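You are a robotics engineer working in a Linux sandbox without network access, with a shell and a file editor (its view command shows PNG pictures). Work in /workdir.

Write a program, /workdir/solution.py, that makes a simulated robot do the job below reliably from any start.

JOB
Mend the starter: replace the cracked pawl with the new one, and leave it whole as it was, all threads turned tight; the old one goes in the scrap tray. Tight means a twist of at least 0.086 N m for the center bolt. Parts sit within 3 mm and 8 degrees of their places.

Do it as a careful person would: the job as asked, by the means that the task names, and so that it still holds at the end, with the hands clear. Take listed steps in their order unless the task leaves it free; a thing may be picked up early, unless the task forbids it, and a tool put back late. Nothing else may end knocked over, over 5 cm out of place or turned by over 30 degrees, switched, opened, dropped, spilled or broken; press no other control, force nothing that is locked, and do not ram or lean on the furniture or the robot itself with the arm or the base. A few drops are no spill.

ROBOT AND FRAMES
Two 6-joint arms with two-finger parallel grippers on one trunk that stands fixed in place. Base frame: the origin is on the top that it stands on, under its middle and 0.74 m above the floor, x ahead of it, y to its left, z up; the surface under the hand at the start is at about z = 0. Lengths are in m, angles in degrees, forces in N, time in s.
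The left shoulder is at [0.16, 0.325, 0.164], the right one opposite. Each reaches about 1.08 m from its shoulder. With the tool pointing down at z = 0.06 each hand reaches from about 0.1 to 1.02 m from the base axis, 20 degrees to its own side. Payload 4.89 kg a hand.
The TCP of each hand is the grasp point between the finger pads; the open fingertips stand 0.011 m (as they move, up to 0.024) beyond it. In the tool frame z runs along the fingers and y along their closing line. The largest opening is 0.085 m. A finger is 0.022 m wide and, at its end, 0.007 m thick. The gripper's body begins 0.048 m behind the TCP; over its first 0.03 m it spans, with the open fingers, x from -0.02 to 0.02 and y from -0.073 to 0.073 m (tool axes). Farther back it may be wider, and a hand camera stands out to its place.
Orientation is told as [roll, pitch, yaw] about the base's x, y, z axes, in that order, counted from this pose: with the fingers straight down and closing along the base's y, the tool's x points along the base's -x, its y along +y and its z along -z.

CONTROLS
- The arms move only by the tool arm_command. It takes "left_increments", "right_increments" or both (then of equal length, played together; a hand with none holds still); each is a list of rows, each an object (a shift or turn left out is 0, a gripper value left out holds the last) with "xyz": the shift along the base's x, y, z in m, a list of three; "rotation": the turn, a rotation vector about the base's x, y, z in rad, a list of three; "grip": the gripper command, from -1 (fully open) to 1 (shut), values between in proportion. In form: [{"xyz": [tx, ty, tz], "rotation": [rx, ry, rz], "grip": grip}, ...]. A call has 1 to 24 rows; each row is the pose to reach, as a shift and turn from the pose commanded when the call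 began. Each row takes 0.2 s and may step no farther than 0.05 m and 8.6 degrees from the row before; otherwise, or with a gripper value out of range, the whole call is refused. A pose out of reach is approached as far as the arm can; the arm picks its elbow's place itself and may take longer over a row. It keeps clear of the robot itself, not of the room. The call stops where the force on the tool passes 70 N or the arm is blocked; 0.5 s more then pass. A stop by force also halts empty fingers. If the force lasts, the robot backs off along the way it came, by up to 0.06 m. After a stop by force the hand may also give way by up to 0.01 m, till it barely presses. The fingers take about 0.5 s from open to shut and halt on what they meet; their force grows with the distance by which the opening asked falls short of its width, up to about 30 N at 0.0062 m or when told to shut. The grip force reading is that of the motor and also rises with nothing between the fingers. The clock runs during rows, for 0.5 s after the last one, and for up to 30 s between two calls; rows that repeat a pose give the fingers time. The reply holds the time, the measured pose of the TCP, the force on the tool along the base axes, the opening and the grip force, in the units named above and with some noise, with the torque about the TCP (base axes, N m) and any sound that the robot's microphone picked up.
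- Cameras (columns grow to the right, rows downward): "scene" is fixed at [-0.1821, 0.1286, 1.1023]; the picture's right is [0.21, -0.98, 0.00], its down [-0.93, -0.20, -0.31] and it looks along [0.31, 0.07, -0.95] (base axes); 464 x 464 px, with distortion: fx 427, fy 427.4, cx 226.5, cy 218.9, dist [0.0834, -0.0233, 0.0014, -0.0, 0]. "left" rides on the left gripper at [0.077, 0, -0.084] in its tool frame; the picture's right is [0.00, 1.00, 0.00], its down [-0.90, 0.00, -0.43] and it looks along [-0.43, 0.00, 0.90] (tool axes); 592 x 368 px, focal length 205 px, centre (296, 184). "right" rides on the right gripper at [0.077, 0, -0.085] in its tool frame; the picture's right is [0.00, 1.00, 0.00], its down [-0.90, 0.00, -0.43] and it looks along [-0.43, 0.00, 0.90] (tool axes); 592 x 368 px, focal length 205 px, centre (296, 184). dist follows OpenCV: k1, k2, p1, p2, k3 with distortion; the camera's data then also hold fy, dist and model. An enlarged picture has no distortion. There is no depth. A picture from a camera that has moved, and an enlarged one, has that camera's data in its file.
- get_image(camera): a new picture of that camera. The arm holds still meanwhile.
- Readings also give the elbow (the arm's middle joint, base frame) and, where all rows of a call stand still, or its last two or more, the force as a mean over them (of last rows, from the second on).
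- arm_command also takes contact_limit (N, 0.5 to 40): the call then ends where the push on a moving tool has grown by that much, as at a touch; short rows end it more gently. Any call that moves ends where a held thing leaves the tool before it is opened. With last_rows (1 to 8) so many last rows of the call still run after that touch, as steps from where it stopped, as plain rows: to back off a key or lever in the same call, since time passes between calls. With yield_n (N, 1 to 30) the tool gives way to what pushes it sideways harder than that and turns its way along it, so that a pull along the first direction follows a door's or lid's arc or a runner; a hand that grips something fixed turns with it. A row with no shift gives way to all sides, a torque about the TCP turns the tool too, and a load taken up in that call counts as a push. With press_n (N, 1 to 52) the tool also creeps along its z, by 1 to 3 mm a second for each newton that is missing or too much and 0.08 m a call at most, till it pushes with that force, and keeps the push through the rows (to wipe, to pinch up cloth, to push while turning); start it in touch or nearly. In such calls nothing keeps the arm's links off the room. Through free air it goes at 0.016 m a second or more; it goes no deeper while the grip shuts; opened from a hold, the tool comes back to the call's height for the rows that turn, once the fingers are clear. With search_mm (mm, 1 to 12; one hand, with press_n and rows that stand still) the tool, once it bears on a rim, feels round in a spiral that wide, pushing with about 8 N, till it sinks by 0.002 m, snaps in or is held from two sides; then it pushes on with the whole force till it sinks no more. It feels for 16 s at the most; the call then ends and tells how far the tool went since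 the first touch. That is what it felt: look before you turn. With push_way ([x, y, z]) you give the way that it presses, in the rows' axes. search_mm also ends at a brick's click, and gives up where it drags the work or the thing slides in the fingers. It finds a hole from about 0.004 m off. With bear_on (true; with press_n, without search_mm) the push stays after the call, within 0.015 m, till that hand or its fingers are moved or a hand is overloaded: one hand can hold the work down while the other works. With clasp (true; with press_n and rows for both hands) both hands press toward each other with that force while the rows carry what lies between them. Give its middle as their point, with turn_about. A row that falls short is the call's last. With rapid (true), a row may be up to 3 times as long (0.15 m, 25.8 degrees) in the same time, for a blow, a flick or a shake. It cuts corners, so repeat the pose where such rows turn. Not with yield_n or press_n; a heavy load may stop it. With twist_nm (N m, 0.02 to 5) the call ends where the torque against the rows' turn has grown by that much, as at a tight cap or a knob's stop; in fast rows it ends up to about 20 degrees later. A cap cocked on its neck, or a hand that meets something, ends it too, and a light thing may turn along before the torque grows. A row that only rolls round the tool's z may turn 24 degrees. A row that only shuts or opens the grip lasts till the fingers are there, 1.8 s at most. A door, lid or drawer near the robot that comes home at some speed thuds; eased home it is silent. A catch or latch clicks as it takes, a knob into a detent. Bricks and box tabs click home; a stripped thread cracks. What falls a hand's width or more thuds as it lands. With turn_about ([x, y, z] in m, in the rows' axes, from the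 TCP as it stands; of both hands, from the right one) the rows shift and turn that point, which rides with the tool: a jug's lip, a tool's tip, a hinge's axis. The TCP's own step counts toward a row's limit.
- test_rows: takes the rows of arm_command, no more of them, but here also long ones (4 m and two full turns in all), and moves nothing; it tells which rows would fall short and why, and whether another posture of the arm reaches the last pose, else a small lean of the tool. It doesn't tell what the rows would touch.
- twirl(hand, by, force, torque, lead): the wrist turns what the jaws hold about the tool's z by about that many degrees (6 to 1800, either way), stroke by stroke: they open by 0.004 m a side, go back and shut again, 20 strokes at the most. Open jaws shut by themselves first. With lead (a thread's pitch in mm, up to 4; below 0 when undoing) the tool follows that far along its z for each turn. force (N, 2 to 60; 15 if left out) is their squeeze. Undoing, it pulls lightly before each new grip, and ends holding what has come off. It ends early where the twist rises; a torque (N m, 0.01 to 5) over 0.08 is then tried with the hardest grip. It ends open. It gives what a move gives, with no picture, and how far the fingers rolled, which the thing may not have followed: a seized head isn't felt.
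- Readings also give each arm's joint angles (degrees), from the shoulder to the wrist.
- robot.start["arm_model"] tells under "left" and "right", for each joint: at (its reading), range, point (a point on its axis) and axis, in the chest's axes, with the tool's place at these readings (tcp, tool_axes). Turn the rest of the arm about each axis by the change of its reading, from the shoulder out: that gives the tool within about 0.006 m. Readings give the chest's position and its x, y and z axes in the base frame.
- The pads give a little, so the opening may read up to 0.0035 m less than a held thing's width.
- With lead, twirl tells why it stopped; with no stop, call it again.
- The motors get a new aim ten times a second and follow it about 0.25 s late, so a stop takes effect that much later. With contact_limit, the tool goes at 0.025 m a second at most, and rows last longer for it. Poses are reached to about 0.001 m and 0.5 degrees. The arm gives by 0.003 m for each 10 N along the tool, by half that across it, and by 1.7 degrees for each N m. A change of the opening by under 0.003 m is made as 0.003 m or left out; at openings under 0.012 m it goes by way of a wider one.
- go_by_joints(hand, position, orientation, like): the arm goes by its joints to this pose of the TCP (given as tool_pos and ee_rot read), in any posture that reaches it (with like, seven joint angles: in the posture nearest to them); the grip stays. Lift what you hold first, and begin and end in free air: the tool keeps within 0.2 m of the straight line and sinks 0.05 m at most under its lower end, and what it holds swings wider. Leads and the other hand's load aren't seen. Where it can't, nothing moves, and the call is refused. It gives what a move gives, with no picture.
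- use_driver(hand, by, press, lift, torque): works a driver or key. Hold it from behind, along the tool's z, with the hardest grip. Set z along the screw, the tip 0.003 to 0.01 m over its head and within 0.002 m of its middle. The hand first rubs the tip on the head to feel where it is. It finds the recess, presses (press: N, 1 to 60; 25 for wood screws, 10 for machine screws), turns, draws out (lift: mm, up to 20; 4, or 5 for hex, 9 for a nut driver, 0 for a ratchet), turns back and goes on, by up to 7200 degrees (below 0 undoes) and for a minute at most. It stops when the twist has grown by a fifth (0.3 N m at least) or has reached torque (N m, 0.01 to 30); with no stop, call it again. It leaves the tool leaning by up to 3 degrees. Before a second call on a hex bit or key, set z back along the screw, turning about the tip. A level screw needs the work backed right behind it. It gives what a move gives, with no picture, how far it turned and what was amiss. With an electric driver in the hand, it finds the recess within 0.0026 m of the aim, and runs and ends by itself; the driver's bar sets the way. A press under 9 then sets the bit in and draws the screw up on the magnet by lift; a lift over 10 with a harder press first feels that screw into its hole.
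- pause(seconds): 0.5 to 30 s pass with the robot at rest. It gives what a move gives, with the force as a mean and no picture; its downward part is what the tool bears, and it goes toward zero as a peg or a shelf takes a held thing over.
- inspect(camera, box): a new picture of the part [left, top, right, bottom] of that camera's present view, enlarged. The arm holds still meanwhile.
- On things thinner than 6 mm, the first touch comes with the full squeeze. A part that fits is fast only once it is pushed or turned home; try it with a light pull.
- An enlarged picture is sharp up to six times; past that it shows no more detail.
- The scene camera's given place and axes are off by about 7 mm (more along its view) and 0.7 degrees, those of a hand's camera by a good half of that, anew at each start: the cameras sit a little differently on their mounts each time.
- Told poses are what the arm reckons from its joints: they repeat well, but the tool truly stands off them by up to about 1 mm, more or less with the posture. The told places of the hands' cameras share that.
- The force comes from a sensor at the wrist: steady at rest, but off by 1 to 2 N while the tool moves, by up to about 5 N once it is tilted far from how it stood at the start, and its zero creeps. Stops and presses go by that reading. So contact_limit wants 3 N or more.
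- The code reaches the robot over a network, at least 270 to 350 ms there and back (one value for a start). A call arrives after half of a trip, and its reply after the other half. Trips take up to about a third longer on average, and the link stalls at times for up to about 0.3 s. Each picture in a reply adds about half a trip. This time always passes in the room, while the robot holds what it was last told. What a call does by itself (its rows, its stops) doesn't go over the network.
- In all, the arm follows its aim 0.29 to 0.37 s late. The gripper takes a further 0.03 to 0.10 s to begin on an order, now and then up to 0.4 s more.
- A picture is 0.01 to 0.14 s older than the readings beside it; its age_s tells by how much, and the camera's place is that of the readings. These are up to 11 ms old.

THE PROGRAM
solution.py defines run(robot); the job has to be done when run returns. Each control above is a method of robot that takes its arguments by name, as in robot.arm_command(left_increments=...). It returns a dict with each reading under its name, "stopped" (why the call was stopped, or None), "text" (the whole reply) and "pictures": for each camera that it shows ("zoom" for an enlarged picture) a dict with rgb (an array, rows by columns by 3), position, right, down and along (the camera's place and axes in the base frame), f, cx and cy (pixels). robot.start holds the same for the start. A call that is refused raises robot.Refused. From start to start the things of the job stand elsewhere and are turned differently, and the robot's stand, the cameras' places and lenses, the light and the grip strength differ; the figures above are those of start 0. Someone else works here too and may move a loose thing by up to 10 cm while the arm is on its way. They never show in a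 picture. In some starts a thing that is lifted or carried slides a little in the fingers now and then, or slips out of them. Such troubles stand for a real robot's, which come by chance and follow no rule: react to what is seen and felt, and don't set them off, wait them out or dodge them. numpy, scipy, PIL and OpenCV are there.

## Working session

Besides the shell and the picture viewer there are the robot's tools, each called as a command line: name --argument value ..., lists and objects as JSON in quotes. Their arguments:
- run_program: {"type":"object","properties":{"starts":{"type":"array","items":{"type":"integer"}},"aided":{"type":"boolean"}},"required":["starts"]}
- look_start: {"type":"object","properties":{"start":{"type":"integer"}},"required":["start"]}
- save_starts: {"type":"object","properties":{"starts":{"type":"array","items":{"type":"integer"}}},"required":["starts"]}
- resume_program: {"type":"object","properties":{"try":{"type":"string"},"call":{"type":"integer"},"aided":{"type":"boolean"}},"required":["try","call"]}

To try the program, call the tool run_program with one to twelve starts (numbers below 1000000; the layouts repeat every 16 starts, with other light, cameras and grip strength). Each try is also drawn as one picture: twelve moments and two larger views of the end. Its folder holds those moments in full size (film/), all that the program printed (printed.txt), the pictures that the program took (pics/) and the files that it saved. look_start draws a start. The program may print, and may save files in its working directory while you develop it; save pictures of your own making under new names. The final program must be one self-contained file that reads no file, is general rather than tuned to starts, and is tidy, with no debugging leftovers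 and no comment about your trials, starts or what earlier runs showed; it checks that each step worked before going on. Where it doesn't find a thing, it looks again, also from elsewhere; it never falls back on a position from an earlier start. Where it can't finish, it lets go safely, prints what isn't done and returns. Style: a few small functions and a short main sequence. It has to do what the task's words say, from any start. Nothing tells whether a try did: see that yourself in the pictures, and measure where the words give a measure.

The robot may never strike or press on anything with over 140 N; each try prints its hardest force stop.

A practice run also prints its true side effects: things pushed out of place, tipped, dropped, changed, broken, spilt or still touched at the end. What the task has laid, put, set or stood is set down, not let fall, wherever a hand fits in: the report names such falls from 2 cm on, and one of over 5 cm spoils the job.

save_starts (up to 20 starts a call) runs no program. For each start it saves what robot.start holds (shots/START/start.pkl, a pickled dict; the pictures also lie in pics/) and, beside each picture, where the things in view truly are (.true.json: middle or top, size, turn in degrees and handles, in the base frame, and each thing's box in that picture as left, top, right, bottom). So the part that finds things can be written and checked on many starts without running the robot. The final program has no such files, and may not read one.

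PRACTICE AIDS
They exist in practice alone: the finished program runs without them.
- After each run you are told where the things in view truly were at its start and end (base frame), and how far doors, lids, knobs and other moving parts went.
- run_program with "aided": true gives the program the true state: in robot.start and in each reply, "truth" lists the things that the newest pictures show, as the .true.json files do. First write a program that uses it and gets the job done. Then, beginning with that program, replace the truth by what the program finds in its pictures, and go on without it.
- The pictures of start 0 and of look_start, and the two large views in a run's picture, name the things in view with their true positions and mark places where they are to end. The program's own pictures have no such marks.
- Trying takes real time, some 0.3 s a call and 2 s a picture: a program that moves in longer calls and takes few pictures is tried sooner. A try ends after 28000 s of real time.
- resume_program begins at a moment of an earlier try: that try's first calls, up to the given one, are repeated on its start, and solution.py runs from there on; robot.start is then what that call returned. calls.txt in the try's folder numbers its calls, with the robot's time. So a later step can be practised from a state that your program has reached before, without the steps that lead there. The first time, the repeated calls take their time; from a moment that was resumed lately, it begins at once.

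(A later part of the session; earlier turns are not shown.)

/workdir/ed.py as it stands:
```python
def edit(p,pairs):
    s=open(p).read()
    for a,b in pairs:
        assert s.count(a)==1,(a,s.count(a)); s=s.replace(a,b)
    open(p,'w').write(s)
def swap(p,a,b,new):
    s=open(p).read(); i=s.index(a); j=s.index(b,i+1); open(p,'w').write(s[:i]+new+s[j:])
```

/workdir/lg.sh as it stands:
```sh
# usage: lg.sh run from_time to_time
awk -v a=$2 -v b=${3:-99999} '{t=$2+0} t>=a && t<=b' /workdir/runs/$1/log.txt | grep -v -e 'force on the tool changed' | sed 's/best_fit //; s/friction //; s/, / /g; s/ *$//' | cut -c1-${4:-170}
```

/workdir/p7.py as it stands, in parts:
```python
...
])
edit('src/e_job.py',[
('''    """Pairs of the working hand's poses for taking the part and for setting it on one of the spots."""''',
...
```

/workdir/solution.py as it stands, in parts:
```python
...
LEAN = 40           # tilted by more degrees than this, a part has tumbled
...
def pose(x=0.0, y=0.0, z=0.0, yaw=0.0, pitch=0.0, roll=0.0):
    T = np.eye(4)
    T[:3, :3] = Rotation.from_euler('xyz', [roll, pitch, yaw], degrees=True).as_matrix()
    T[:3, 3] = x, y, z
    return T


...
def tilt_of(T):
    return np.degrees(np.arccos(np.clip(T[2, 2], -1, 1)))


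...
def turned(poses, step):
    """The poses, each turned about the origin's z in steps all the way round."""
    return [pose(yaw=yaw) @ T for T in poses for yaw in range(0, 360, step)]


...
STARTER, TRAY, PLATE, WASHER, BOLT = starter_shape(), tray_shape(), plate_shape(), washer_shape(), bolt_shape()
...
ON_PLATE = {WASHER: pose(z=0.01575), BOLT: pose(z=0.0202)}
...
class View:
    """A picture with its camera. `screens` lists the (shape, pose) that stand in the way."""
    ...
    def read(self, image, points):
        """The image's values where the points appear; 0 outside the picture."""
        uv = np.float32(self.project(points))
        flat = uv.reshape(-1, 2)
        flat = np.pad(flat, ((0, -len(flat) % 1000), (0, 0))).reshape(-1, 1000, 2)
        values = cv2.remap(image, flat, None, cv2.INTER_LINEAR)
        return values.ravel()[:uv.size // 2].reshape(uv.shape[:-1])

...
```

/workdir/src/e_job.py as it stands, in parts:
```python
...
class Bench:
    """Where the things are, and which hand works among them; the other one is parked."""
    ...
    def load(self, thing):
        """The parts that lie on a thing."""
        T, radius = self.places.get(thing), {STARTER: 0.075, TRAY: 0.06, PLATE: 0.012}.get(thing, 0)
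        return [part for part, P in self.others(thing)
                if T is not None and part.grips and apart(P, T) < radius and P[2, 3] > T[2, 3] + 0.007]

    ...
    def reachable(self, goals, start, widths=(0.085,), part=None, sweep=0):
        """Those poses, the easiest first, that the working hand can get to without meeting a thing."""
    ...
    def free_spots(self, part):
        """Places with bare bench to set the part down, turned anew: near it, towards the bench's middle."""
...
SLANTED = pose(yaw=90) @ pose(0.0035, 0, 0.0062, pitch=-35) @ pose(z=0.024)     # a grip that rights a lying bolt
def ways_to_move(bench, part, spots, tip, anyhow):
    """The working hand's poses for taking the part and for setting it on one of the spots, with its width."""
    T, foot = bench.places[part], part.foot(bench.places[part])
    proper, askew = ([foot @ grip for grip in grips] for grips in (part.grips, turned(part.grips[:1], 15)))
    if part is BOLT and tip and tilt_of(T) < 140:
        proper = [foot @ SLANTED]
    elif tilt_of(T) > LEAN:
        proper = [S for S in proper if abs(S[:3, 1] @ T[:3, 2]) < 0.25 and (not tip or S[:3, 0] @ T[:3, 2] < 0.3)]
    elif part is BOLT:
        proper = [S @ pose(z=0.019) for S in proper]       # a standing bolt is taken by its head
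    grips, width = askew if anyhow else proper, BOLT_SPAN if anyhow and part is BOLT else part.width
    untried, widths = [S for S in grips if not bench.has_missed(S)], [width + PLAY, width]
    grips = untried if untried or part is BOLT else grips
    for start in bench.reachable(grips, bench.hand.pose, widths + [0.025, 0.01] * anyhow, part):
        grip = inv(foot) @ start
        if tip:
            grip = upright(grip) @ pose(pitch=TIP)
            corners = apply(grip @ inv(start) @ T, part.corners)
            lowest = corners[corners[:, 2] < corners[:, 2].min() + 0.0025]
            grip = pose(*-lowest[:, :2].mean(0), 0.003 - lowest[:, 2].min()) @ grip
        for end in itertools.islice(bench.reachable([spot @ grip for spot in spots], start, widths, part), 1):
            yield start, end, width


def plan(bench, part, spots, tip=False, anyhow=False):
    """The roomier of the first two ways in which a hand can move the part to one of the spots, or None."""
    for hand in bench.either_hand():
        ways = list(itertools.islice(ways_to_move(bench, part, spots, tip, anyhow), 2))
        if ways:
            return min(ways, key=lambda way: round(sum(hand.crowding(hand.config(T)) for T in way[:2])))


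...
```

run_program --starts '[16,17,18,19,20,21,22,23,24,25,26,27]' --aided true

```text
start 16: the program ran to its end; ended at 846 s after 400 calls; force stops 0; side effects: none; picture: runs/038_start16/film.png
truly, at the start (base frame, m): recoil starter middle [0.184, 0.173, 0.027], turned -90.0 degrees; new pawl middle [0.146, 0.001, 0.006], turned 19.0 degrees; starter pawl middle [0.193, 0.179, 0.032], turned 90.0 degrees; friction plate middle [0.168, 0.173, 0.044], turned -90.0 degrees; spacer washer middle [0.168, 0.173, 0.054], turned -90.0 degrees; center bolt middle [0.168, 0.173, 0.053], turned -90.0 degrees; cracked pawl middle [0.142, 0.167, 0.032], turned -90.0 degrees; scrap top [0.051, -0.122, 0.004], turned 2.0 degrees; recoil starter leaflet middle [0.499, 0.115, 0.133], turned -81.0 degrees
truly, at the end (base frame, m): recoil starter middle [0.182, 0.173, 0.027], turned -90.0 degrees; new pawl middle [0.141, 0.167, 0.032], turned -90.0 degrees; starter pawl middle [0.192, 0.178, 0.032], turned 90.0 degrees; friction plate middle [0.166, 0.172, 0.044], turned -136.0 degrees; spacer washer middle [0.166, 0.173, 0.054], turned -137.0 degrees; center bolt middle [0.166, 0.173, 0.053], turned -16.0 degrees; cracked pawl middle [0.05, -0.102, 0.01], turned 13.0 degrees; scrap top [0.051, -0.122, 0.004], turned 2.0 degrees; scrap tray middle [0.051, -0.122, 0.015], turned 2.0 degrees; recoil starter leaflet middle [0.499, 0.115, 0.133], turned -81.0 degrees
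p [166, 172, 44] t0 w [166, 173, 54] t0 b [166, 173, 53] t0
end 845.5 cpu 33

start 17: the program ran to its end; ended at 1500 s after 888 calls; force stops 0; side effects: none; picture: runs/038_start17/film.png
truly, at the start (base frame, m): recoil starter middle [0.16, 0.223, 0.027], turned -66.0 degrees; new pawl middle [-0.001, -0.098, 0.006], turned 67.0 degrees; starter pawl middle [0.166, 0.232, 0.032], turned 114.0 degrees; friction plate middle [0.145, 0.216, 0.044], turned -66.0 degrees; center bolt middle [0.145, 0.216, 0.053], turned -66.0 degrees; cracked pawl middle [0.124, 0.201, 0.032], turned -66.0 degrees; scrap top [0.135, -0.22, 0.004], turned -90.0 degrees; recoil starter leaflet middle [0.451, 0.035, 0.133], turned -83.0 degrees
truly, at the end (base frame, m): recoil starter middle [0.159, 0.226, 0.027], turned -66.0 degrees; new pawl middle [0.122, 0.204, 0.032], turned -67.0 degrees; starter pawl middle [0.165, 0.235, 0.032], turned 114.0 degrees; friction plate middle [0.144, 0.22, 0.044], turned -20.0 degrees; spacer washer middle [0.144, 0.22, 0.054], turned 179.0 degrees; center bolt middle [0.144, 0.22, 0.054], turned 81.0 degrees; recoil starter leaflet middle [0.451, 0.035, 0.133], turned -83.0 degrees
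lift_plate: a part slipped out of the fingers.
seat_pawls: a part slipped out of the fingers.
CRASH        ~~~~~~~~~~~~~~~~~~~~^^^^^^^^
  File "solution.py", line 1248, in g
    if s.last['clock']>CAP: raise RuntimeError('CAP')
                            ^^^^^^^^^^^^^^^^^^^^^^^^^
RuntimeError: CAP

end 1500.2 cpu 123

start 18: the program ran to its end; ended at 928 s after 523 calls; force stops 0; side effects: none; picture: runs/038_start18/film.png
truly, at the start (base frame, m): recoil starter middle [0.036, -0.176, 0.027], turned 99.0 degrees; new pawl middle [0.134, 0.11, 0.006], turned -21.0 degrees; starter pawl middle [0.028, -0.183, 0.032], turned -81.0 degrees; friction plate middle [0.052, -0.173, 0.044], turned 99.0 degrees; spacer washer middle [0.052, -0.173, 0.054], turned 99.0 degrees; center bolt middle [0.052, -0.173, 0.053], turned 99.0 degrees; cracked pawl middle [0.077, -0.164, 0.032], turned 99.0 degrees; scrap top [0.015, 0.22, 0.004], turned 90.0 degrees
truly, at the end (base frame, m): recoil starter middle [0.036, -0.175, 0.027], turned 100.0 degrees; new pawl middle [0.134, 0.11, 0.006], turned -21.0 degrees; starter pawl middle [0.028, -0.182, 0.032], turned -80.0 degrees; friction plate middle [0.16, -0.091, 0.006], turned -35.0 degrees; spacer washer middle [0.16, -0.091, 0.015], turned -36.0 degrees; center bolt middle [0.161, -0.089, 0.015], turned 107.0 degrees; cracked pawl middle [0.076, -0.162, 0.032], turned 100.0 degrees; scrap tray middle [0.015, 0.22, 0.015], turned 90.0 degrees; recoil starter leaflet middle [-0.262, -0.135, 0.133], turned 87.0 degrees
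laid t430 p [159, -90, 6] t0 w [159, -90, 15] t0 b [7, -183, 40] t0
p [160, -91, 6] t0 w [160, -91, 15] t0 b [161, -89, 15] t0
end 927.3 cpu 77

start 19: the program ran to its end; ended at 906 s after 527 calls; force stops 0; side effects: none; picture: runs/038_start19/film.png
truly, at the start (base frame, m): recoil starter middle [0.058, -0.179, 0.027], turned 91.0 degrees; new pawl middle [0.116, -0.036, 0.006], turned 61.0 degrees; starter pawl middle [0.049, -0.185, 0.032], turned -89.0 degrees; friction plate middle [0.074, -0.179, 0.044], turned 91.0 degrees; spacer washer middle [0.074, -0.179, 0.054], turned 91.0 degrees; center bolt middle [0.074, -0.179, 0.053], turned 91.0 degrees; cracked pawl middle [0.1, -0.173, 0.032], turned 91.0 degrees; scrap top [0.015, 0.17, 0.004], turned 90.0 degrees
truly, at the end (base frame, m): recoil starter middle [0.058, -0.178, 0.027], turned 92.0 degrees; new pawl middle [0.116, -0.036, 0.006], turned 61.0 degrees; starter pawl middle [0.049, -0.184, 0.032], turned -88.0 degrees; friction plate middle [0.205, -0.12, 0.006], turned 47.0 degrees; spacer washer middle [0.205, -0.12, 0.015], turned 47.0 degrees; center bolt middle [0.206, -0.12, 0.015], turned 180.0 degrees; cracked pawl middle [0.099, -0.171, 0.032], turned 92.0 degrees; scrap top [0.015, 0.17, 0.004], turned 90.0 degrees; scrap tray middle [0.015, 0.17, 0.015], turned 90.0 degrees; recoil starter leaflet middle [-0.18, -0.23, 0.133], turned 88.0 degrees
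laid t436 p [205, -120, 6] t0 w [205, -120, 15] t0 b [120, -173, 40] t0
p [205, -120, 6] t0 w [205, -120, 15] t0 b [206, -120, 15] t0
end 905.0 cpu 74

start 20: the program ran to its end; ended at 1501 s after 870 calls; force stops 0; side effects: none; picture: runs/038_start20/film.png
truly, at the start (base frame, m): recoil starter middle [0.174, 0.141, 0.027], turned -108.0 degrees; new pawl middle [0.106, -0.059, 0.006], turned -10.0 degrees; starter pawl middle [0.185, 0.143, 0.032], turned 72.0 degrees; friction plate middle [0.159, 0.146, 0.044], turned -108.0 degrees; spacer washer middle [0.159, 0.146, 0.054], turned -108.0 degrees; center bolt middle [0.159, 0.146, 0.053], turned -108.0 degrees; cracked pawl middle [0.132, 0.148, 0.032], turned -108.0 degrees; scrap top [0.135, -0.22, 0.004], turned -90.0 degrees; electrical tape roll middle [0.529, -0.03, 0.57], turned -87.0 degrees; recoil starter leaflet middle [0.445, 0.171, 0.133], turned -89.0 degrees
truly, at the end (base frame, m): recoil starter middle [0.173, 0.14, 0.027], turned -107.0 degrees; new pawl middle [0.106, -0.059, 0.006], turned -10.0 degrees; starter pawl middle [0.277, 0.224, 0.006], turned 118.0 degrees; friction plate middle [0.193, 0.0, 0.006], turned -153.0 degrees; spacer washer middle [0.193, 0.0, 0.015], turned -152.0 degrees; center bolt middle [0.202, 0.134, 0.033], turned -9.0 degrees; cracked pawl middle [0.131, 0.147, 0.032], turned -107.0 degrees; scrap top [0.135, -0.22, 0.004], turned -90.0 degrees
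laid t427 p [191, 0, 6] t0 w [191, 0, 15] t0 b [202, 134, 33] t69
CRASH f.rows(poses[i:i + 22]), **options)
  File "solution.py", line 1248, in g
    if s.last['clock']>CAP: raise RuntimeError('CAP')
                            ^^^^^^^^^^^^^^^^^^^^^^^^^
RuntimeError: CAP

end 1501.1 cpu 94

start 21: the program ran to its end; ended at 1501 s after 874 calls; force stops 0; side effects: none; picture: runs/038_start21/film.png
truly, at the start (base frame, m): recoil starter middle [0.068, 0.161, 0.027], turned -104.0 degrees; new pawl middle [0.02, -0.143, 0.006], turned 173.0 degrees; starter pawl middle [0.078, 0.164, 0.032], turned 76.0 degrees; friction plate middle [0.052, 0.165, 0.044], turned -104.0 degrees; center bolt middle [0.052, 0.165, 0.053], turned -104.0 degrees; cracked pawl middle [0.025, 0.165, 0.032], turned -104.0 degrees; scrap top [0.135, -0.22, 0.004], turned -90.0 degrees; recoil starter leaflet middle [0.395, 0.01, 0.133], turned -107.0 degrees; scrap tray middle [0.135, -0.22, 0.015], turned -90.0 degrees
truly, at the end (base frame, m): recoil starter middle [0.066, 0.161, 0.027], turned -103.0 degrees; new pawl middle [0.02, -0.143, 0.006], turned 173.0 degrees; starter pawl middle [0.076, 0.164, 0.032], turned 77.0 degrees; friction plate middle [0.22, 0.09, 0.006], turned -148.0 degrees; spacer washer middle [0.22, 0.089, 0.015], turned -148.0 degrees; center bolt middle [0.17, -0.001, 0.01], turned -51.0 degrees; cracked pawl middle [0.024, 0.164, 0.032], turned -102.0 degrees; scrap top [0.135, -0.22, 0.004], turned -90.0 degrees; recoil starter leaflet middle [0.395, 0.01, 0.133], turned -107.0 degrees; scrap tray middle [0.135, -0.22, 0.015], turned -90.0 degrees
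laid t411 p [220, 90, 6] t0 w [220, 90, 15] t0 b [9, 186, 36] t105
CRASH        ~~~~~~~~~~~~~~~~~~~~^^^^^^^^
  File "solution.py", line 1248, in g
    if s.last['clock']>CAP: raise RuntimeError('CAP')
                            ^^^^^^^^^^^^^^^^^^^^^^^^^
RuntimeError: CAP

end 1501.0 cpu 148

start 22: the program ran to its end; ended at 1506 s after 880 calls; force stops 0; side effects: none; picture: runs/038_start22/film.png
truly, at the start (base frame, m): recoil starter middle [0.13, -0.175, 0.027], turned 102.0 degrees; new pawl middle [0.09, -0.043, 0.006], turned -98.0 degrees; starter pawl middle [0.122, -0.183, 0.032], turned -78.0 degrees; friction plate middle [0.146, -0.172, 0.044], turned 102.0 degrees; spacer washer middle [0.146, -0.172, 0.054], turned 102.0 degrees; center bolt middle [0.146, -0.172, 0.053], turned 102.0 degrees; cracked pawl middle [0.17, -0.161, 0.032], turned 102.0 degrees; scrap top [0.015, 0.17, 0.004], turned 90.0 degrees
truly, at the end (base frame, m): recoil starter middle [0.13, -0.175, 0.027], turned 103.0 degrees; new pawl middle [0.09, -0.043, 0.006], turned -98.0 degrees; starter pawl middle [0.173, 0.014, 0.006], turned 118.0 degrees; friction plate middle [0.232, -0.06, 0.006], turned 57.0 degrees; spacer washer middle [0.233, -0.056, 0.015], turned 57.0 degrees; center bolt middle [0.233, -0.053, 0.018], turned 118.0 degrees; cracked pawl middle [0.17, -0.16, 0.032], turned 103.0 degrees; scrap tray middle [0.015, 0.17, 0.015], turned 90.0 degrees; recoil starter leaflet middle [-0.163, -0.125, 0.133], turned 91.0 degrees
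laid t420 p [234, -60, 6] t0 w [234, -60, 15] t0 b [104, -184, 33] t69
CRASH        ~~~~~~~~~~~~~~~~~~~~^^^^^^^^
  File "solution.py", line 1248, in g
    if s.last['clock']>CAP: raise RuntimeError('CAP')
                            ^^^^^^^^^^^^^^^^^^^^^^^^^
RuntimeError: CAP

end 1506.1 cpu 202

start 23: the program ran to its end; ended at 1261 s after 817 calls; force stops 0; side effects: none; picture: runs/038_start23/film.png
truly, at the start (base frame, m): recoil starter middle [0.043, -0.195, 0.027], turned 137.0 degrees; new pawl middle [0.242, -0.12, 0.006], turned -92.0 degrees; friction plate middle [0.054, -0.183, 0.044], turned 137.0 degrees; spacer washer middle [0.054, -0.183, 0.054], turned 137.0 degrees; center bolt middle [0.054, -0.183, 0.053], turned 137.0 degrees; cracked pawl middle [0.068, -0.16, 0.032], turned 137.0 degrees; scrap top [0.015, 0.17, 0.004], turned 90.0 degrees
truly, at the end (base frame, m): recoil starter middle [0.044, -0.195, 0.027], turned 138.0 degrees; new pawl middle [0.242, -0.12, 0.006], turned -92.0 degrees; starter pawl middle [0.042, -0.205, 0.032], turned -42.0 degrees; friction plate middle [0.176, -0.06, 0.006], turned 29.0 degrees; spacer washer middle [0.176, -0.059, 0.015], turned 27.0 degrees; center bolt middle [0.177, -0.059, 0.015], turned 91.0 degrees; cracked pawl middle [0.19, -0.182, 0.006], turned -177.0 degrees; scrap top [0.015, 0.17, 0.004], turned 90.0 degrees; scrap tray middle [0.015, 0.17, 0.015], turned 90.0 degrees; recoil starter leaflet middle [-0.265, -0.219, 0.133], turned 81.0 degrees
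laid t444 p [175, -60, 6] t0 w [175, -60, 15] t0 b [82, -147, 33] t69
lift_plate: there was no room to take the cent
p [176, -60, 6] t0 w [176, -59, 15] t0 b [177, -59, 15] t0
end 1259.9 cpu 88

start 24: the program ran to its end; ended at 1224 s after 668 calls; force stops 0; side effects: none; picture: runs/038_start24/film.png
truly, at the start (base frame, m): recoil starter middle [0.173, 0.022, 0.027], turned -84.0 degrees; new pawl middle [0.136, -0.173, 0.006], turned -123.0 degrees; starter pawl middle [0.182, 0.029, 0.032], turned 96.0 degrees; friction plate middle [0.157, 0.021, 0.044], turned -84.0 degrees; spacer washer middle [0.157, 0.021, 0.054], turned -84.0 degrees; center bolt middle [0.157, 0.021, 0.053], turned -84.0 degrees; cracked pawl middle [0.132, 0.013, 0.032], turned -84.0 degrees; scrap top [0.009, -0.192, 0.004], turned -89.0 degrees; recoil starter leaflet middle [0.432, 0.106, 0.133], turned -88.0 degrees
truly, at the end (base frame, m): recoil starter middle [0.171, 0.023, 0.027], turned -84.0 degrees; new pawl middle [0.136, -0.173, 0.006], turned -123.0 degrees; starter pawl middle [0.248, 0.137, 0.006], turned 51.0 degrees; friction plate middle [0.266, -0.074, 0.006], turned -131.0 degrees; spacer washer middle [0.265, -0.074, 0.015], turned -125.0 degrees; center bolt middle [0.266, -0.072, 0.015], turned -156.0 degrees; cracked pawl middle [0.13, 0.013, 0.032], turned -83.0 degrees; scrap top [0.009, -0.192, 0.004], turned -89.0 degrees; recoil starter leaflet middle [0.432, 0.106, 0.133], turned -88.0 degrees; scrap tray middle [0.009, -0.192, 0.015], turned -89.0 degrees
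laid t436 p [265, -74, 6] t0 w [265, -74, 15] t0 b [198, 32, 33] t69
lift_plate: there was no room to take the cent
p [266, -74, 6] t0 w [265, -74, 15] t0 b [266, -72, 15] t0
end 1223.8 cpu 117

start 25: the program ran to its end; ended at 1109 s after 644 calls; force stops 0; side effects: none; picture: runs/038_start25/film.png
truly, at the start (base frame, m): recoil starter middle [0.044, -0.17, 0.027], turned 109.0 degrees; new pawl middle [0.111, -0.017, 0.006], turned 89.0 degrees; starter pawl middle [0.037, -0.179, 0.032], turned -71.0 degrees; friction plate middle [0.059, -0.165, 0.044], turned 109.0 degrees; spacer washer middle [0.059, -0.165, 0.054], turned 109.0 degrees; center bolt middle [0.059, -0.165, 0.053], turned 109.0 degrees; cracked pawl middle [0.082, -0.151, 0.032], turned 109.0 degrees; scrap top [0.015, 0.17, 0.004], turned 90.0 degrees
truly, at the end (base frame, m): recoil starter middle [0.043, -0.169, 0.027], turned 110.0 degrees; new pawl middle [0.111, -0.017, 0.006], turned 89.0 degrees; starter pawl middle [0.037, -0.177, 0.032], turned -70.0 degrees; friction plate middle [0.206, -0.12, 0.006], turned 155.0 degrees; spacer washer middle [0.206, -0.12, 0.015], turned 154.0 degrees; center bolt middle [0.206, -0.118, 0.015], turned 125.0 degrees; cracked pawl middle [0.081, -0.149, 0.032], turned 110.0 degrees; scrap top [0.015, 0.17, 0.004], turned 90.0 degrees; scrap tray middle [0.015, 0.17, 0.015], turned 90.0 degrees; recoil starter leaflet middle [-0.224, -0.043, 0.133], turned 87.0 degrees
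laid t442 p [206, -121, 6] t0 w [205, -121, 15] t0 b [104, -146, 33] t69
lift_plate: the center bolt does not go down.
p [206, -120, 6] t0 w [206, -120, 15] t0 b [206, -118, 15] t0
end 1108.7 cpu 83

start 26: the program ran to its end; ended at 1501 s after 886 calls; force stops 0; side effects: none; picture: runs/038_start26/film.png
truly, at the start (base frame, m): recoil starter middle [0.043, 0.2, 0.027], turned -88.0 degrees; new pawl middle [-0.122, 0.089, 0.006], turned 129.0 degrees; friction plate middle [0.026, 0.2, 0.044], turned -88.0 degrees; spacer washer middle [0.026, 0.2, 0.054], turned -88.0 degrees; center bolt middle [0.026, 0.2, 0.053], turned -88.0 degrees; cracked pawl middle [0.001, 0.193, 0.032], turned -88.0 degrees; scrap top [0.035, -0.17, 0.004], turned -90.0 degrees; recoil starter leaflet middle [0.319, 0.152, 0.133], turned -108.0 degrees; rust loosener spray can middle [0.429, 0.38, 0.661], turned -97.0 degrees; scrap tray middle [0.035, -0.17, 0.015], turned -90.0 degrees; silicone spray can middle [0.429, 0.52, 0.661], turned -86.0 degrees
truly, at the end (base frame, m): recoil starter middle [0.044, 0.198, 0.027], turned -87.0 degrees; new pawl middle [-0.122, 0.089, 0.006], turned 129.0 degrees; starter pawl middle [0.052, 0.204, 0.032], turned 93.0 degrees; friction plate middle [0.175, -0.135, 0.006], turned -134.0 degrees; spacer washer middle [0.175, -0.135, 0.015], turned -128.0 degrees; center bolt middle [-0.166, 0.301, 0.01], turned -102.0 degrees; cracked pawl middle [0.002, 0.189, 0.032], turned -87.0 degrees; scrap top [0.035, -0.17, 0.004], turned -90.0 degrees; scrap tray middle [0.035, -0.17, 0.015], turned -90.0 degrees; recoil starter leaflet middle [0.319, 0.152, 0.133], turned -108.0 degrees
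laid t419 p [175, -135, 6] t0 w [175, -135, 15] t0 b [14, 245, 36] t109
CRASH        ~~~~~~~~~~~~~~~~~~~~^^^^^^^^
  File "solution.py", line 1248, in g
    if s.last['clock']>CAP: raise RuntimeError('CAP')
                            ^^^^^^^^^^^^^^^^^^^^^^^^^
RuntimeError: CAP

end 1500.9 cpu 131

start 27: the program ran to its end; ended at 1166 s after 934 calls; force stops 0; side effects: none; picture: runs/038_start27/film.png
truly, at the start (base frame, m): recoil starter middle [0.011, -0.174, 0.027], turned 95.0 degrees; new pawl middle [0.204, 0.099, 0.006], turned -71.0 degrees; starter pawl middle [0.002, -0.18, 0.032], turned -85.0 degrees; friction plate middle [0.027, -0.172, 0.044], turned 95.0 degrees; spacer washer middle [0.027, -0.172, 0.054], turned 95.0 degrees; center bolt middle [0.027, -0.172, 0.053], turned 95.0 degrees; cracked pawl middle [0.052, -0.164, 0.032], turned 95.0 degrees; scrap top [0.015, 0.17, 0.004], turned 90.0 degrees
truly, at the end (base frame, m): recoil starter middle [0.011, -0.173, 0.027], turned 97.0 degrees; new pawl middle [0.204, 0.099, 0.006], turned -71.0 degrees; starter pawl middle [0.002, -0.179, 0.032], turned -83.0 degrees; friction plate middle [0.161, -0.104, 0.006], turned 50.0 degrees; spacer washer middle [0.16, -0.104, 0.015], turned 50.0 degrees; center bolt middle [0.16, -0.103, 0.015], turned 31.0 degrees; cracked pawl middle [0.052, -0.162, 0.032], turned 97.0 degrees; scrap top [0.015, 0.17, 0.004], turned 90.0 degrees; scrap tray middle [0.015, 0.17, 0.015], turned 90.0 degrees; recoil starter leaflet middle [-0.287, -0.178, 0.133], turned 94.0 degrees
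laid t409 p [159, -105, 6] t0 w [159, -105, 15] t0 b [34, -125, 40] t0
lift_plate: the arm was held up.|the arm was held up.
p [161, -104, 6] t0 w [160, -104, 15] t0 b [160, -103, 15] t0
end 1165.7 cpu 88
```

```bash
cd /workdir; F() { sh lg.sh 038_start$1 $2 2400 ${3:-170} | grep -e TROUBLE -e 'plan ' -e 'center bolt 0.[89]' -e ===== -e SOUND -e 'feel left [3-9]' -e 'feel left [0-9][0-9]' | sed 's/ washer \[.*//' ; }; echo == 17; F 17 300 | grep -v 'center bolt 0' | head -50; echo == 20; F 20 500 | head -30
```

```text
== 17
[104 309] ===== find_pawls
[113 319] ===== lift_plate
[126 328] plan plate () {} ([144.1 216.2 66.4 174.3 0.0 0.0] [205.0 90.0 28.5 129.3 0.0 0.0])
[139 350] TROUBLE a part slipped out of the fingers bolt [197 106 10] y23 t105;
[165 394] ===== lift_plate
[190 421] plan plate () {} ([180.3 119.2 38.2 121.8 -30.6 -8.5] [175.0 30.0 28.5 166.7 0.0 0.0])
[287 561] plan spacer washer () {'tip': True} ([198.1 104.4 26.2 -64.3 0.0 0.0] [259.6 51.3 18.5 130.7 58.0 0.0])
[302 604] feel left 5.5 at [259.6 51.3 22.0 130.8 57.8 0.3] F [0.8 0.1 4.8]
[331 634] plan spacer washer () {} ([267.5 41.5 25.9 1.5 0.0 0.0] [174.8 30.3 38.1 165.3 -0.1 -0.1])
[382 709] plan center bolt () {'tip': True} ([205.9 85.8 25.6 112.0 -35.0 -0.0] [179.0 43.8 43.6 75.2 58.0 -0.2])
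[424 786] ===== scrap_old_pawl
[520 855] plan cracked pawl () {} ([120.2 199.7 50.4 12.8 0.0 0.0] [135.0 -195.5 28.3 -60.0 -0.1 -0.0])
[544 895] ===== seat_pawls
[575 934] plan new pawl () {} ([1.6 -98.9 24.5 145.9 0.0 0.0] [119.7 199.7 50.5 13.2 -0.0 -0.1])
[604 986] TROUBLE a part slipped out of the fingers bolt [175 33 15] y-11 t0;
[606 990] feel left 39.0 at [120.2 199.5 59.0 13.4 0.3 -0.1] F [-0.8 -0.9 0.0]
[631 1031] ===== seat_pawls
[676 1080] plan new pawl () {} ([132.6 198.7 51.1 89.9 0.0 0.0] [235.0 105.0 24.4 44.9 0.0 0.0])
[698 1123] plan new pawl () {} ([235.6 104.7 23.8 44.9 0.0 0.0] [119.3 203.4 50.5 12.9 -0.0 0.0])
[739 1180] ===== refit_plate
[798 1248] plan plate () {} ([175.0 30.3 28.3 150.7 0.0 0.0] [142.4 220.2 66.5 173.9 -0.0 -0.0])
[854 1336] ===== tighten_bolt
[864 1348] feel left 10.2 at [143.2 219.4 97.2 173.6 -0.2 0.2] F [-1.0 -1.0 1.1]
[880 1430] feel left 7.3 at [144.3 219.3 94.3 129.1 -0.1 0.1] F [-0.3 -0.8 1.0]
== 20
[392 747] v30 center bolt 0.93 [205.1 137.2 34.8 143.5 0.0 79.7] | bolt [202 134 33] y-9 t69; (3s)
[392 747] v31 center bolt 0.97 [206.1 137.5 33.6 143.9 5.5 69.6] | bolt [202 134 33] y-9 t69; (3s)
[395 762] plan center bolt () {} None
[395 762] plan center bolt () {'anyhow': True} None
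[397 762] plan sound pawl () {} ([185.3 142.5 50.6 -28.3 0.0 0.0] [280.0 225.0 24.4 16.7 0.0 0.0])
[415 799] TROUBLE there was no room to take the center bolt bolt [202 134 33] y-9 t69;
[504 934] v41 center bolt 0.87 [205.2 137.4 33.9 143.0 6.1 69.5] | bolt [202 134 33] y-9 t69;
[508 944] plan center bolt () {} None
[508 944] plan center bolt () {'anyhow': True} None
[508 944] TROUBLE there was no room to take the center bolt bolt [202 134 33] y-9 t69;
[594 1072] v50 center bolt 0.88 [205.1 137.4 33.7 142.9 6.2 69.5] | bolt [202 134 33] y-9 t69;
[598 1081] plan center bolt () {} None
[598 1081] plan center bolt () {'anyhow': True} None
[598 1081] TROUBLE there was no room to take the center bolt bolt [202 134 33] y-9 t69;
[684 1210] v59 center bolt 0.86 [205.0 137.3 33.5 142.8 6.3 69.5] | bolt [202 134 33] y-9 t69;
[688 1220] plan center bolt () {} None
[688 1220] plan center bolt () {'anyhow': True} None
[688 1220] TROUBLE there was no room to take the center bolt bolt [202 134 33] y-9 t69;
[774 1348] v68 center bolt 0.91 [205.1 137.5 33.5 142.8 6.5 69.5] | bolt [202 134 33] y-9 t69;
[778 1358] plan center bolt () {} None
[778 1358] plan center bolt () {'anyhow': True} None
[778 1358] TROUBLE there was no room to take the center bolt bolt [202 134 33] y-9 t69;
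[864 1488] v77 center bolt 0.95 [204.9 137.4 33.4 142.6 6.6 69.5] | bolt [202 134 33] y-9 t69;
[868 1498] plan center bolt () {} None
[868 1498] plan center bolt () {'anyhow': True} None
[868 1498] TROUBLE there was no room to take the center bolt bolt [202 134 33] y-9 t69;
```

```bash
cd /workdir; F() { sh lg.sh 038_start$1 $2 2400 ${3:-170} | grep -e TROUBLE -e 'plan ' -e 'center bolt 0.[89]' -e ===== -e SOUND -e 'feel left [3-9]' -e 'feel left [0-9][0-9]' | sed 's/ washer \[.*//' ; }; for k in 21 22 26 27; do echo == $k; F $k 500 | head -32; done
```

```text
== 21
[465 766] v30 center bolt 0.95 [12.3 189.5 34.8 137.3 -0.1 104.8] | bolt [9 186 36] y-18 t105; (3s)
[465 766] v31 center bolt 0.95 [12.2 189.5 33.9 138.3 4.2 103.6] | bolt [9 186 36] y-18 t105; (3s)
[469 786] plan center bolt () {} None
[473 786] plan center bolt () {'anyhow': True} ([12.3 189.5 53.3 137.3 0.0 0.0] [145.0 15.0 27.0 -177.7 0.0 0.0])
[512 857] v32 center bolt 0.90 [145.2 18.9 8.7 -176.9 0.2 104.6] | bolt [146 15 10] y26 t104;
[512 857] v33 center bolt 0.90 [145.2 19.2 7.9 -176.2 1.5 102.0] | bolt [146 15 10] y26 t104; (3s)
[516 876] plan center bolt () {'tip': True} None
[520 876] plan center bolt () {} ([145.2 18.9 27.1 -86.9 0.0 0.0] [160.0 0.0 27.0 -161.9 0.0 0.0])
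[559 945] v34 center bolt 0.86 [161.0 1.3 8.6 107.6 0.1 104.9] | bolt [157 -1 10] y-49 t104;
[559 945] v35 center bolt 0.87 [161.0 1.2 6.9 106.7 -3.0 103.2] | bolt [157 -1 10] y-49 t104; (3s)
[563 963] plan center bolt () {'tip': True} None
[567 963] plan center bolt () {} ([161.0 1.3 27.0 -162.4 0.0 0.0] [175.0 0.0 27.0 152.6 0.0 0.0])
[605 1028] v36 center bolt 0.90 [175.0 -0.1 8.6 62.2 -0.1 105.3] | bolt [171 2 10] y-95 t104; (3s)
[605 1028] v37 center bolt 0.90 [174.9 0.0 6.9 62.3 -1.8 104.6] | bolt [171 2 10] y-95 t104; (3s)
[609 1045] plan center bolt () {'tip': True} None
[613 1045] plan center bolt () {} ([175.0 -0.1 27.0 152.2 0.0 0.0] [175.0 0.0 27.0 -162.8 0.0 0.0])
[651 1110] v38 center bolt 0.85 [174.9 -0.4 8.8 106.5 -0.0 105.3] | bolt [170 -2 10] y-50 t104; (3s)
[651 1110] v39 center bolt 0.85 [174.7 -0.5 8.0 106.2 -3.0 101.5] | bolt [170 -2 10] y-50 t104; (3s)
[655 1126] plan center bolt () {'tip': True} None
[659 1126] plan center bolt () {} ([174.9 -0.4 27.2 -163.5 0.0 0.0] [175.0 0.0 27.0 151.5 0.0 0.0])
[674 1163] feel left 3.1 at [174.6 0.1 28.1 151.7 0.1 -0.2] F [-0.1 -0.4 1.0]
[697 1191] v40 center bolt 0.90 [174.3 0.5 8.7 61.8 -0.0 105.3] | bolt [170 3 10] y-96 t104; (3s)
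[697 1191] v41 center bolt 0.90 [174.2 0.6 7.4 62.1 -1.1 106.8] | bolt [170 3 10] y-96 t104; (3s)
[701 1208] plan center bolt () {'tip': True} None
[705 1208] plan center bolt () {} ([174.3 0.5 27.1 151.8 0.0 0.0] [175.0 0.0 27.0 -163.2 0.0 0.0])
[743 1273] v42 center bolt 0.84 [174.3 -0.3 8.8 104.9 -0.2 105.1] | bolt [170 -2 10] y-51 t104; (3s)
[743 1273] v43 center bolt 0.83 [174.6 -0.1 8.5 105.9 -3.3 97.6] | bolt [170 -2 10] y-51 t104; (3s)
[747 1288] plan center bolt () {'tip': True} None
[751 1288] plan center bolt () {} ([174.3 -0.3 27.2 -165.1 0.0 0.0] [175.0 0.0 27.0 149.9 0.0 0.0])
[789 1354] v44 center bolt 0.90 [175.4 -0.0 8.6 61.6 -0.0 105.3] | bolt [171 3 10] y-96 t104; (3s)
[789 1354] v45 center bolt 0.90 [175.3 0.1 7.2 61.4 -1.3 105.1] | bolt [171 3 10] y-96 t104; (3s)
[793 1370] plan center bolt () {'tip': True} None
== 22
[345 662] v27 center bolt 0.87 [106.8 -180.9 34.9 89.4 -0.1 80.1] | bolt [104 -184 33] y72 t69; (3s)
[345 662] v28 center bolt 0.95 [104.7 -188.2 35.6 9.7 -19.4 70.9] | bolt [104 -184 33] y72 t69; (3s)
[355 690] plan center bolt () {} None
[358 698] plan center bolt () {'anyhow': True} None
[362 698] plan sound pawl () {} ([120.3 -182.8 50.4 1.8 0.0 0.0] [175.0 15.0 24.4 -163.2 0.0 0.0])
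[382 740] TROUBLE there was no room to take the center bolt bolt [104 -184 33] y72 t69;
[472 874] v39 center bolt 0.85 [104.4 -188.6 35.6 10.3 -19.2 70.6] | bolt [104 -184 33] y72 t69;
[513 896] plan center bolt () {} ([104.4 -188.6 54.2 100.3 0.0 0.0] [235.0 60.0 27.0 145.3 0.0 0.0])
[528 929] feel left 3.2 at [235.2 60.1 28.2 145.4 -0.2 0.0] F [-0.5 0.4 0.4]
[551 956] v41 center bolt 0.86 [232.8 57.2 7.9 34.5 11.9 69.7] | bolt [230 61 7] y169 t69; (3s)
[553 956] plan center bolt () {'tip': True} ([238.6 48.7 24.9 124.5 -35.0 0.0] [233.1 -34.1 42.9 90.2 58.0 -0.2])
[742 1284] v55 center bolt 0.81 [231.6 -41.2 1.0 -177.6 3.3 115.7] | bolt [233 -53 18] y118 t25; (3s)
== 26
[456 811] v34 center bolt 0.94 [13.3 249.7 35.1 -170.7 0.1 105.5] | bolt [14 245 36] y161 t109; (3s)
[456 811] v35 center bolt 0.95 [13.4 249.5 35.3 -170.1 1.7 107.9] | bolt [14 245 36] y161 t109; (3s)
[471 836] plan center bolt () {} ([13.3 249.7 53.5 99.3 0.0 0.0] [-65.0 300.0 27.0 144.3 0.0 0.0])
[486 869] feel left 3.9 at [-64.8 300.5 28.9 144.2 0.1 0.1] F [0.5 -0.7 0.8]
[510 902] v36 center bolt 0.89 [-64.4 300.7 8.5 -125.1 0.1 104.7] | bolt [-61 298 10] y-149 t105; (3s)
[510 902] v37 center bolt 0.88 [-64.5 300.9 7.4 -124.5 -0.5 102.3] | bolt [-61 298 10] y-149 t105; (3s)
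[519 924] plan center bolt () {'tip': True} None
[532 924] plan center bolt () {} ([-64.4 300.7 27.0 144.9 0.0 0.0] [-80.0 270.0 27.0 -170.1 0.0 0.0])
[571 1000] v38 center bolt 0.83 [-80.6 270.1 8.6 -79.4 -0.0 104.8] | bolt [-76 271 10] y-103 t104; (3s)
[571 1000] v39 center bolt 0.92 [-81.1 270.0 7.1 -79.5 0.1 97.6] | bolt [-76 271 10] y-103 t104; (3s)
[583 1022] plan center bolt () {'tip': True} None
[596 1022] plan center bolt () {} ([-81.1 270.0 25.4 10.5 0.0 0.0] [-80.0 285.0 27.0 -34.5 0.0 0.0])
[635 1094] v40 center bolt 0.89 [-79.7 285.5 8.7 -123.3 0.1 104.7] | bolt [-76 282 10] y-148 t104;
[635 1094] v41 center bolt 0.88 [-79.8 285.6 7.7 -123.7 0.4 102.2] | bolt [-76 282 10] y-148 t104; (3s)
[637 1094] plan center bolt () {'tip': True} ([-88.3 291.1 26.0 -33.3 -35.0 -0.0] [171.4 -121.5 43.6 105.2 58.0 -0.2])
[643 1115] TROUBLE something is in the way bolt [-76 282 10] y-148 t104;
[749 1278] v49 center bolt 0.87 [-79.8 285.3 8.7 -123.7 0.1 104.6] | bolt [-76 282 10] y-148 t104;
[749 1278] v50 center bolt 0.88 [-80.0 285.5 7.7 -123.3 -0.3 101.1] | bolt [-76 282 10] y-148 t104;
[753 1297] plan center bolt () {'tip': True} None
[765 1297] plan center bolt () {} ([-79.8 285.3 27.1 146.3 0.0 0.0] [-170.0 300.0 27.0 -168.7 0.0 0.0])
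[804 1368] v51 center bolt 0.86 [-170.4 300.2 8.6 -79.0 0.0 105.0] | bolt [-166 301 10] y-102 t104;
[804 1368] v52 center bolt 0.88 [-170.3 300.3 7.7 -78.8 0.0 102.4] | bolt [-166 301 10] y-102 t104; (3s)
[810 1383] TROUBLE the arm was held up bolt [-166 301 10] y-102 t104;
== 27
[327 593] TROUBLE the arm was held up bolt [34 -125 40] y2 t0;
[330 597] TROUBLE the arm was held up bolt [34 -125 40] y2 t0;
[450 730] TROUBLE the arm was held up bolt [34 -125 40] y2 t0;
[885 1093] v46 center bolt 0.97 [33.6 -125.4 45.1 2.1 0.1 0.0] | bolt [34 -125 40] y2 t0;
[885 1093] v47 center bolt 0.98 [33.5 -125.3 44.9 -58.1 1.1 -1.2] | bolt [34 -125 40] y2 t0;
[889 1093] plan center bolt () {} ([33.6 -125.4 71.9 122.1 0.0 0.0] [160.0 0.0 46.0 167.1 0.0 0.0])
[896 1113] v48 center bolt 0.89 [33.8 -125.6 45.2 3.6 -0.1 0.1] | bolt [34 -125 40] y2 t0;
[905 1131] feel left 4.4 at [160.0 0.2 48.4 166.9 -0.2 0.1] F [0.1 0.6 0.9]
[909 1134] v49 center bolt 0.91 [160.9 -0.3 21.4 46.6 0.0 0.2] | bolt [160 0 14] y46 t0;
[913 1134] plan center bolt () {} ([160.9 -0.3 48.2 166.6 0.0 0.0] [161.5 -103.8 57.9 150.7 -0.0 0.1])
[920 1144] v50 center bolt 0.91 [160.9 -0.5 21.2 47.0 -0.0 0.2] | bolt [160 0 14] y46 t0;
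```

```bash
cd /workdir; cat > p8.py <<'E'
from ed import edit
edit('src/e_job.py',[
("""    if part is BOLT and tip and tilt_of(T) < 140:
        proper = [foot @ SLANTED]
""","""    lying_bolt = part is BOLT and LEAN < tilt_of(T) < 140
    if lying_bolt and tip:
        proper = [foot @ SLANTED]
"""),
("""    grips = untried if untried or part is BOLT else grips
""","""    grips = untried if untried or part is BOLT else grips
    if lying_bolt and not tip:          # it is laid near the plate in such a way that it can be righted next
        slanted = bench.reachable([spot @ SLANTED for spot in spots], bench.places[PLATE], part=part)
        spots = [S @ inv(SLANTED) for S in slanted] or spots
"""),
])
E
python p8.py; sed -i 's/bench.places\[PLATE\], part=part)/bench.places[PLATE], widths, part)/' src/e_job.py; sh mk.sh src/e_job.py; awk 'length>120' solution.py
cat > t32.py <<'E'
import pickle,sys,numpy as np
exec(open('solution.py').read())
def six(T):
    e=Rotation.from_matrix(T[:3,:3]).as_euler('xyz',degrees=True); return np.round(np.r_[T[:3,3]*1000,e[::-1]]).astype(int).tolist()
class R:
    Refused=ValueError
    start={f'{n}_{k}':v for n,s in(('left',1),('right',-1)) for k,v in dict(gripper_width=.08,force=[0,0,0],tool_pos=[.22,0,.33],ee_rot=[0,0,90*s]).items()}|{'stopped':None}
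    def test_rows(s,**k): return {'text':'every row is in reach'}
def use(b,h):
    if h is b.idle: b.hand,b.idle=b.idle,b.hand
Bench.use=use
S={s.name:s for s in list(globals().values()) if isinstance(s,Shape)}
for k,pl,bo in ((21,(.22,.09),(.145,.019,-177)),(21,(.22,.09),(.175,0,62)),(26,(.175,-.135),(-.064,.3,-125)),(26,(.175,-.135),(-.17,.3,-79)),(17,(.175,.03),(.2,.1,100)),(27,(.16,-.104),(.16,0,0)),(24,(.266,-.074),(.25,.13,200)),(20,(.193,0),(.28,.22,30))):
    d=pickle.load(open(f'runs/038_start{k}/state_lift_plate.pkl','rb')); b=Bench(R())
    b.places.update({S[n]:T for n,T in d['places'].items()})
    for vs in d['surveys']:
        b.surveys.append([])
        for rgb,cam,m,f in vs:
            v=View.__new__(View); v.rgb=np.float32(rgb); v.camera=cam; v.eye=cam[:3,3]; v.matrix=m; v.focus=f; v.screens=[]; b.surveys[-1].append(v)
    b.places[PLATE]=pose(*pl); b.places[WASHER]=b.places[PLATE]@ON_PLATE[WASHER]; b.places[BOLT]=pose(bo[0],bo[1],.0086,bo[2],0,105)
    print('==',k,bo)
    for it in range(4):
        w=plan(b,BOLT,[b.places[PLATE]@s for s in turned([pose(z=.012)],15)],tip=True)
        if w: print('  tip',b.hand.name,six(w[0]),six(w[1])); break
        w=plan(b,BOLT,b.free_spots(BOLT))
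        if not w: print('  none'); break
        b.places[BOLT]=w[1]@inv(w[0])@b.places[BOLT]; print('  lay',b.hand.name,six(w[0]),six(w[1]))
E
time python t32.py
```

```text
== 21 (0.145, 0.019, -177)
  lay right [145, 19, 27, 93, 0, 0] [190, 0, 27, -72, 0, 0]
  tip right [193, -10, 26, 108, -35, 0] [210, 100, 44, 135, 58, 0]
== 21 (0.175, 0, 62)
  lay right [175, 0, 27, 152, 0, 0] [190, -15, 27, 47, 0, 0]
  tip right [183, -23, 26, 47, -35, 0] [210, 100, 44, 135, 58, 0]
== 26 (-0.064, 0.3, -125)
  tip left [-72, 306, 26, -35, -35, 0] [163, -142, 44, -150, 58, 0]
== 26 (-0.17, 0.3, -79)
  tip right [-180, 298, 26, 11, -35, 0] [168, -123, 44, 120, 58, 0]
== 17 (0.2, 0.1, 100)
  lay right [200, 100, 27, 10, 0, 0] [265, 30, 27, 145, 0, 0]
  tip right [257, 36, 26, -35, -35, 0] [179, 43, 44, 75, 58, 0]
== 27 (0.16, 0, 0)
  tip right [160, -10, 26, 90, -35, 0] [160, -90, 44, 90, 58, 0]
== 24 (0.25, 0.13, 200)
  tip left [246, 140, 26, -70, -35, 0] [256, -84, 44, -135, 58, 0]
== 20 (0.28, 0.22, 30)
  lay right [280, 220, 27, -60, 0, 0] [250, -75, 27, 105, 0, 0]
  tip right [247, -65, 26, -75, -35, 0] [200, 12, 44, 60, 58, 0]
real	0m4.072s
user	0m4.339s
sys	0m0.320s
```

```bash
cd /workdir; sh mk.sh src/e_job.py; cp solution.py solution_039.py; cp -r src src_v6; awk 'length>120' solution.py; wc -l solution.py; grep -n -e 'open(' -e truth -e pickle -e 'import ' solution.py; ls runs | sed 's/.*start//' | sort -n | uniq | tr '\n' ' '
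```

```text
1233 solution.py
6:import contextlib
7:import functools
8:import itertools
10:import cv2
11:import numpy as np
12:from numpy.linalg import inv, norm
13:from scipy.spatial import ConvexHull
14:from scipy.spatial.transform import Rotation
0 1 2 3 4 5 6 7 8 9 10 11 12 13 14 15 16 17 18 19 20 21 22 23 24 25 26 27 33 34 35 37 38 40 41 42 44 45 46 47 48 50 51 52 53 55 56 57 59 61 62 64 65 66 67 68 69 70 72 74 76 78 79 
```

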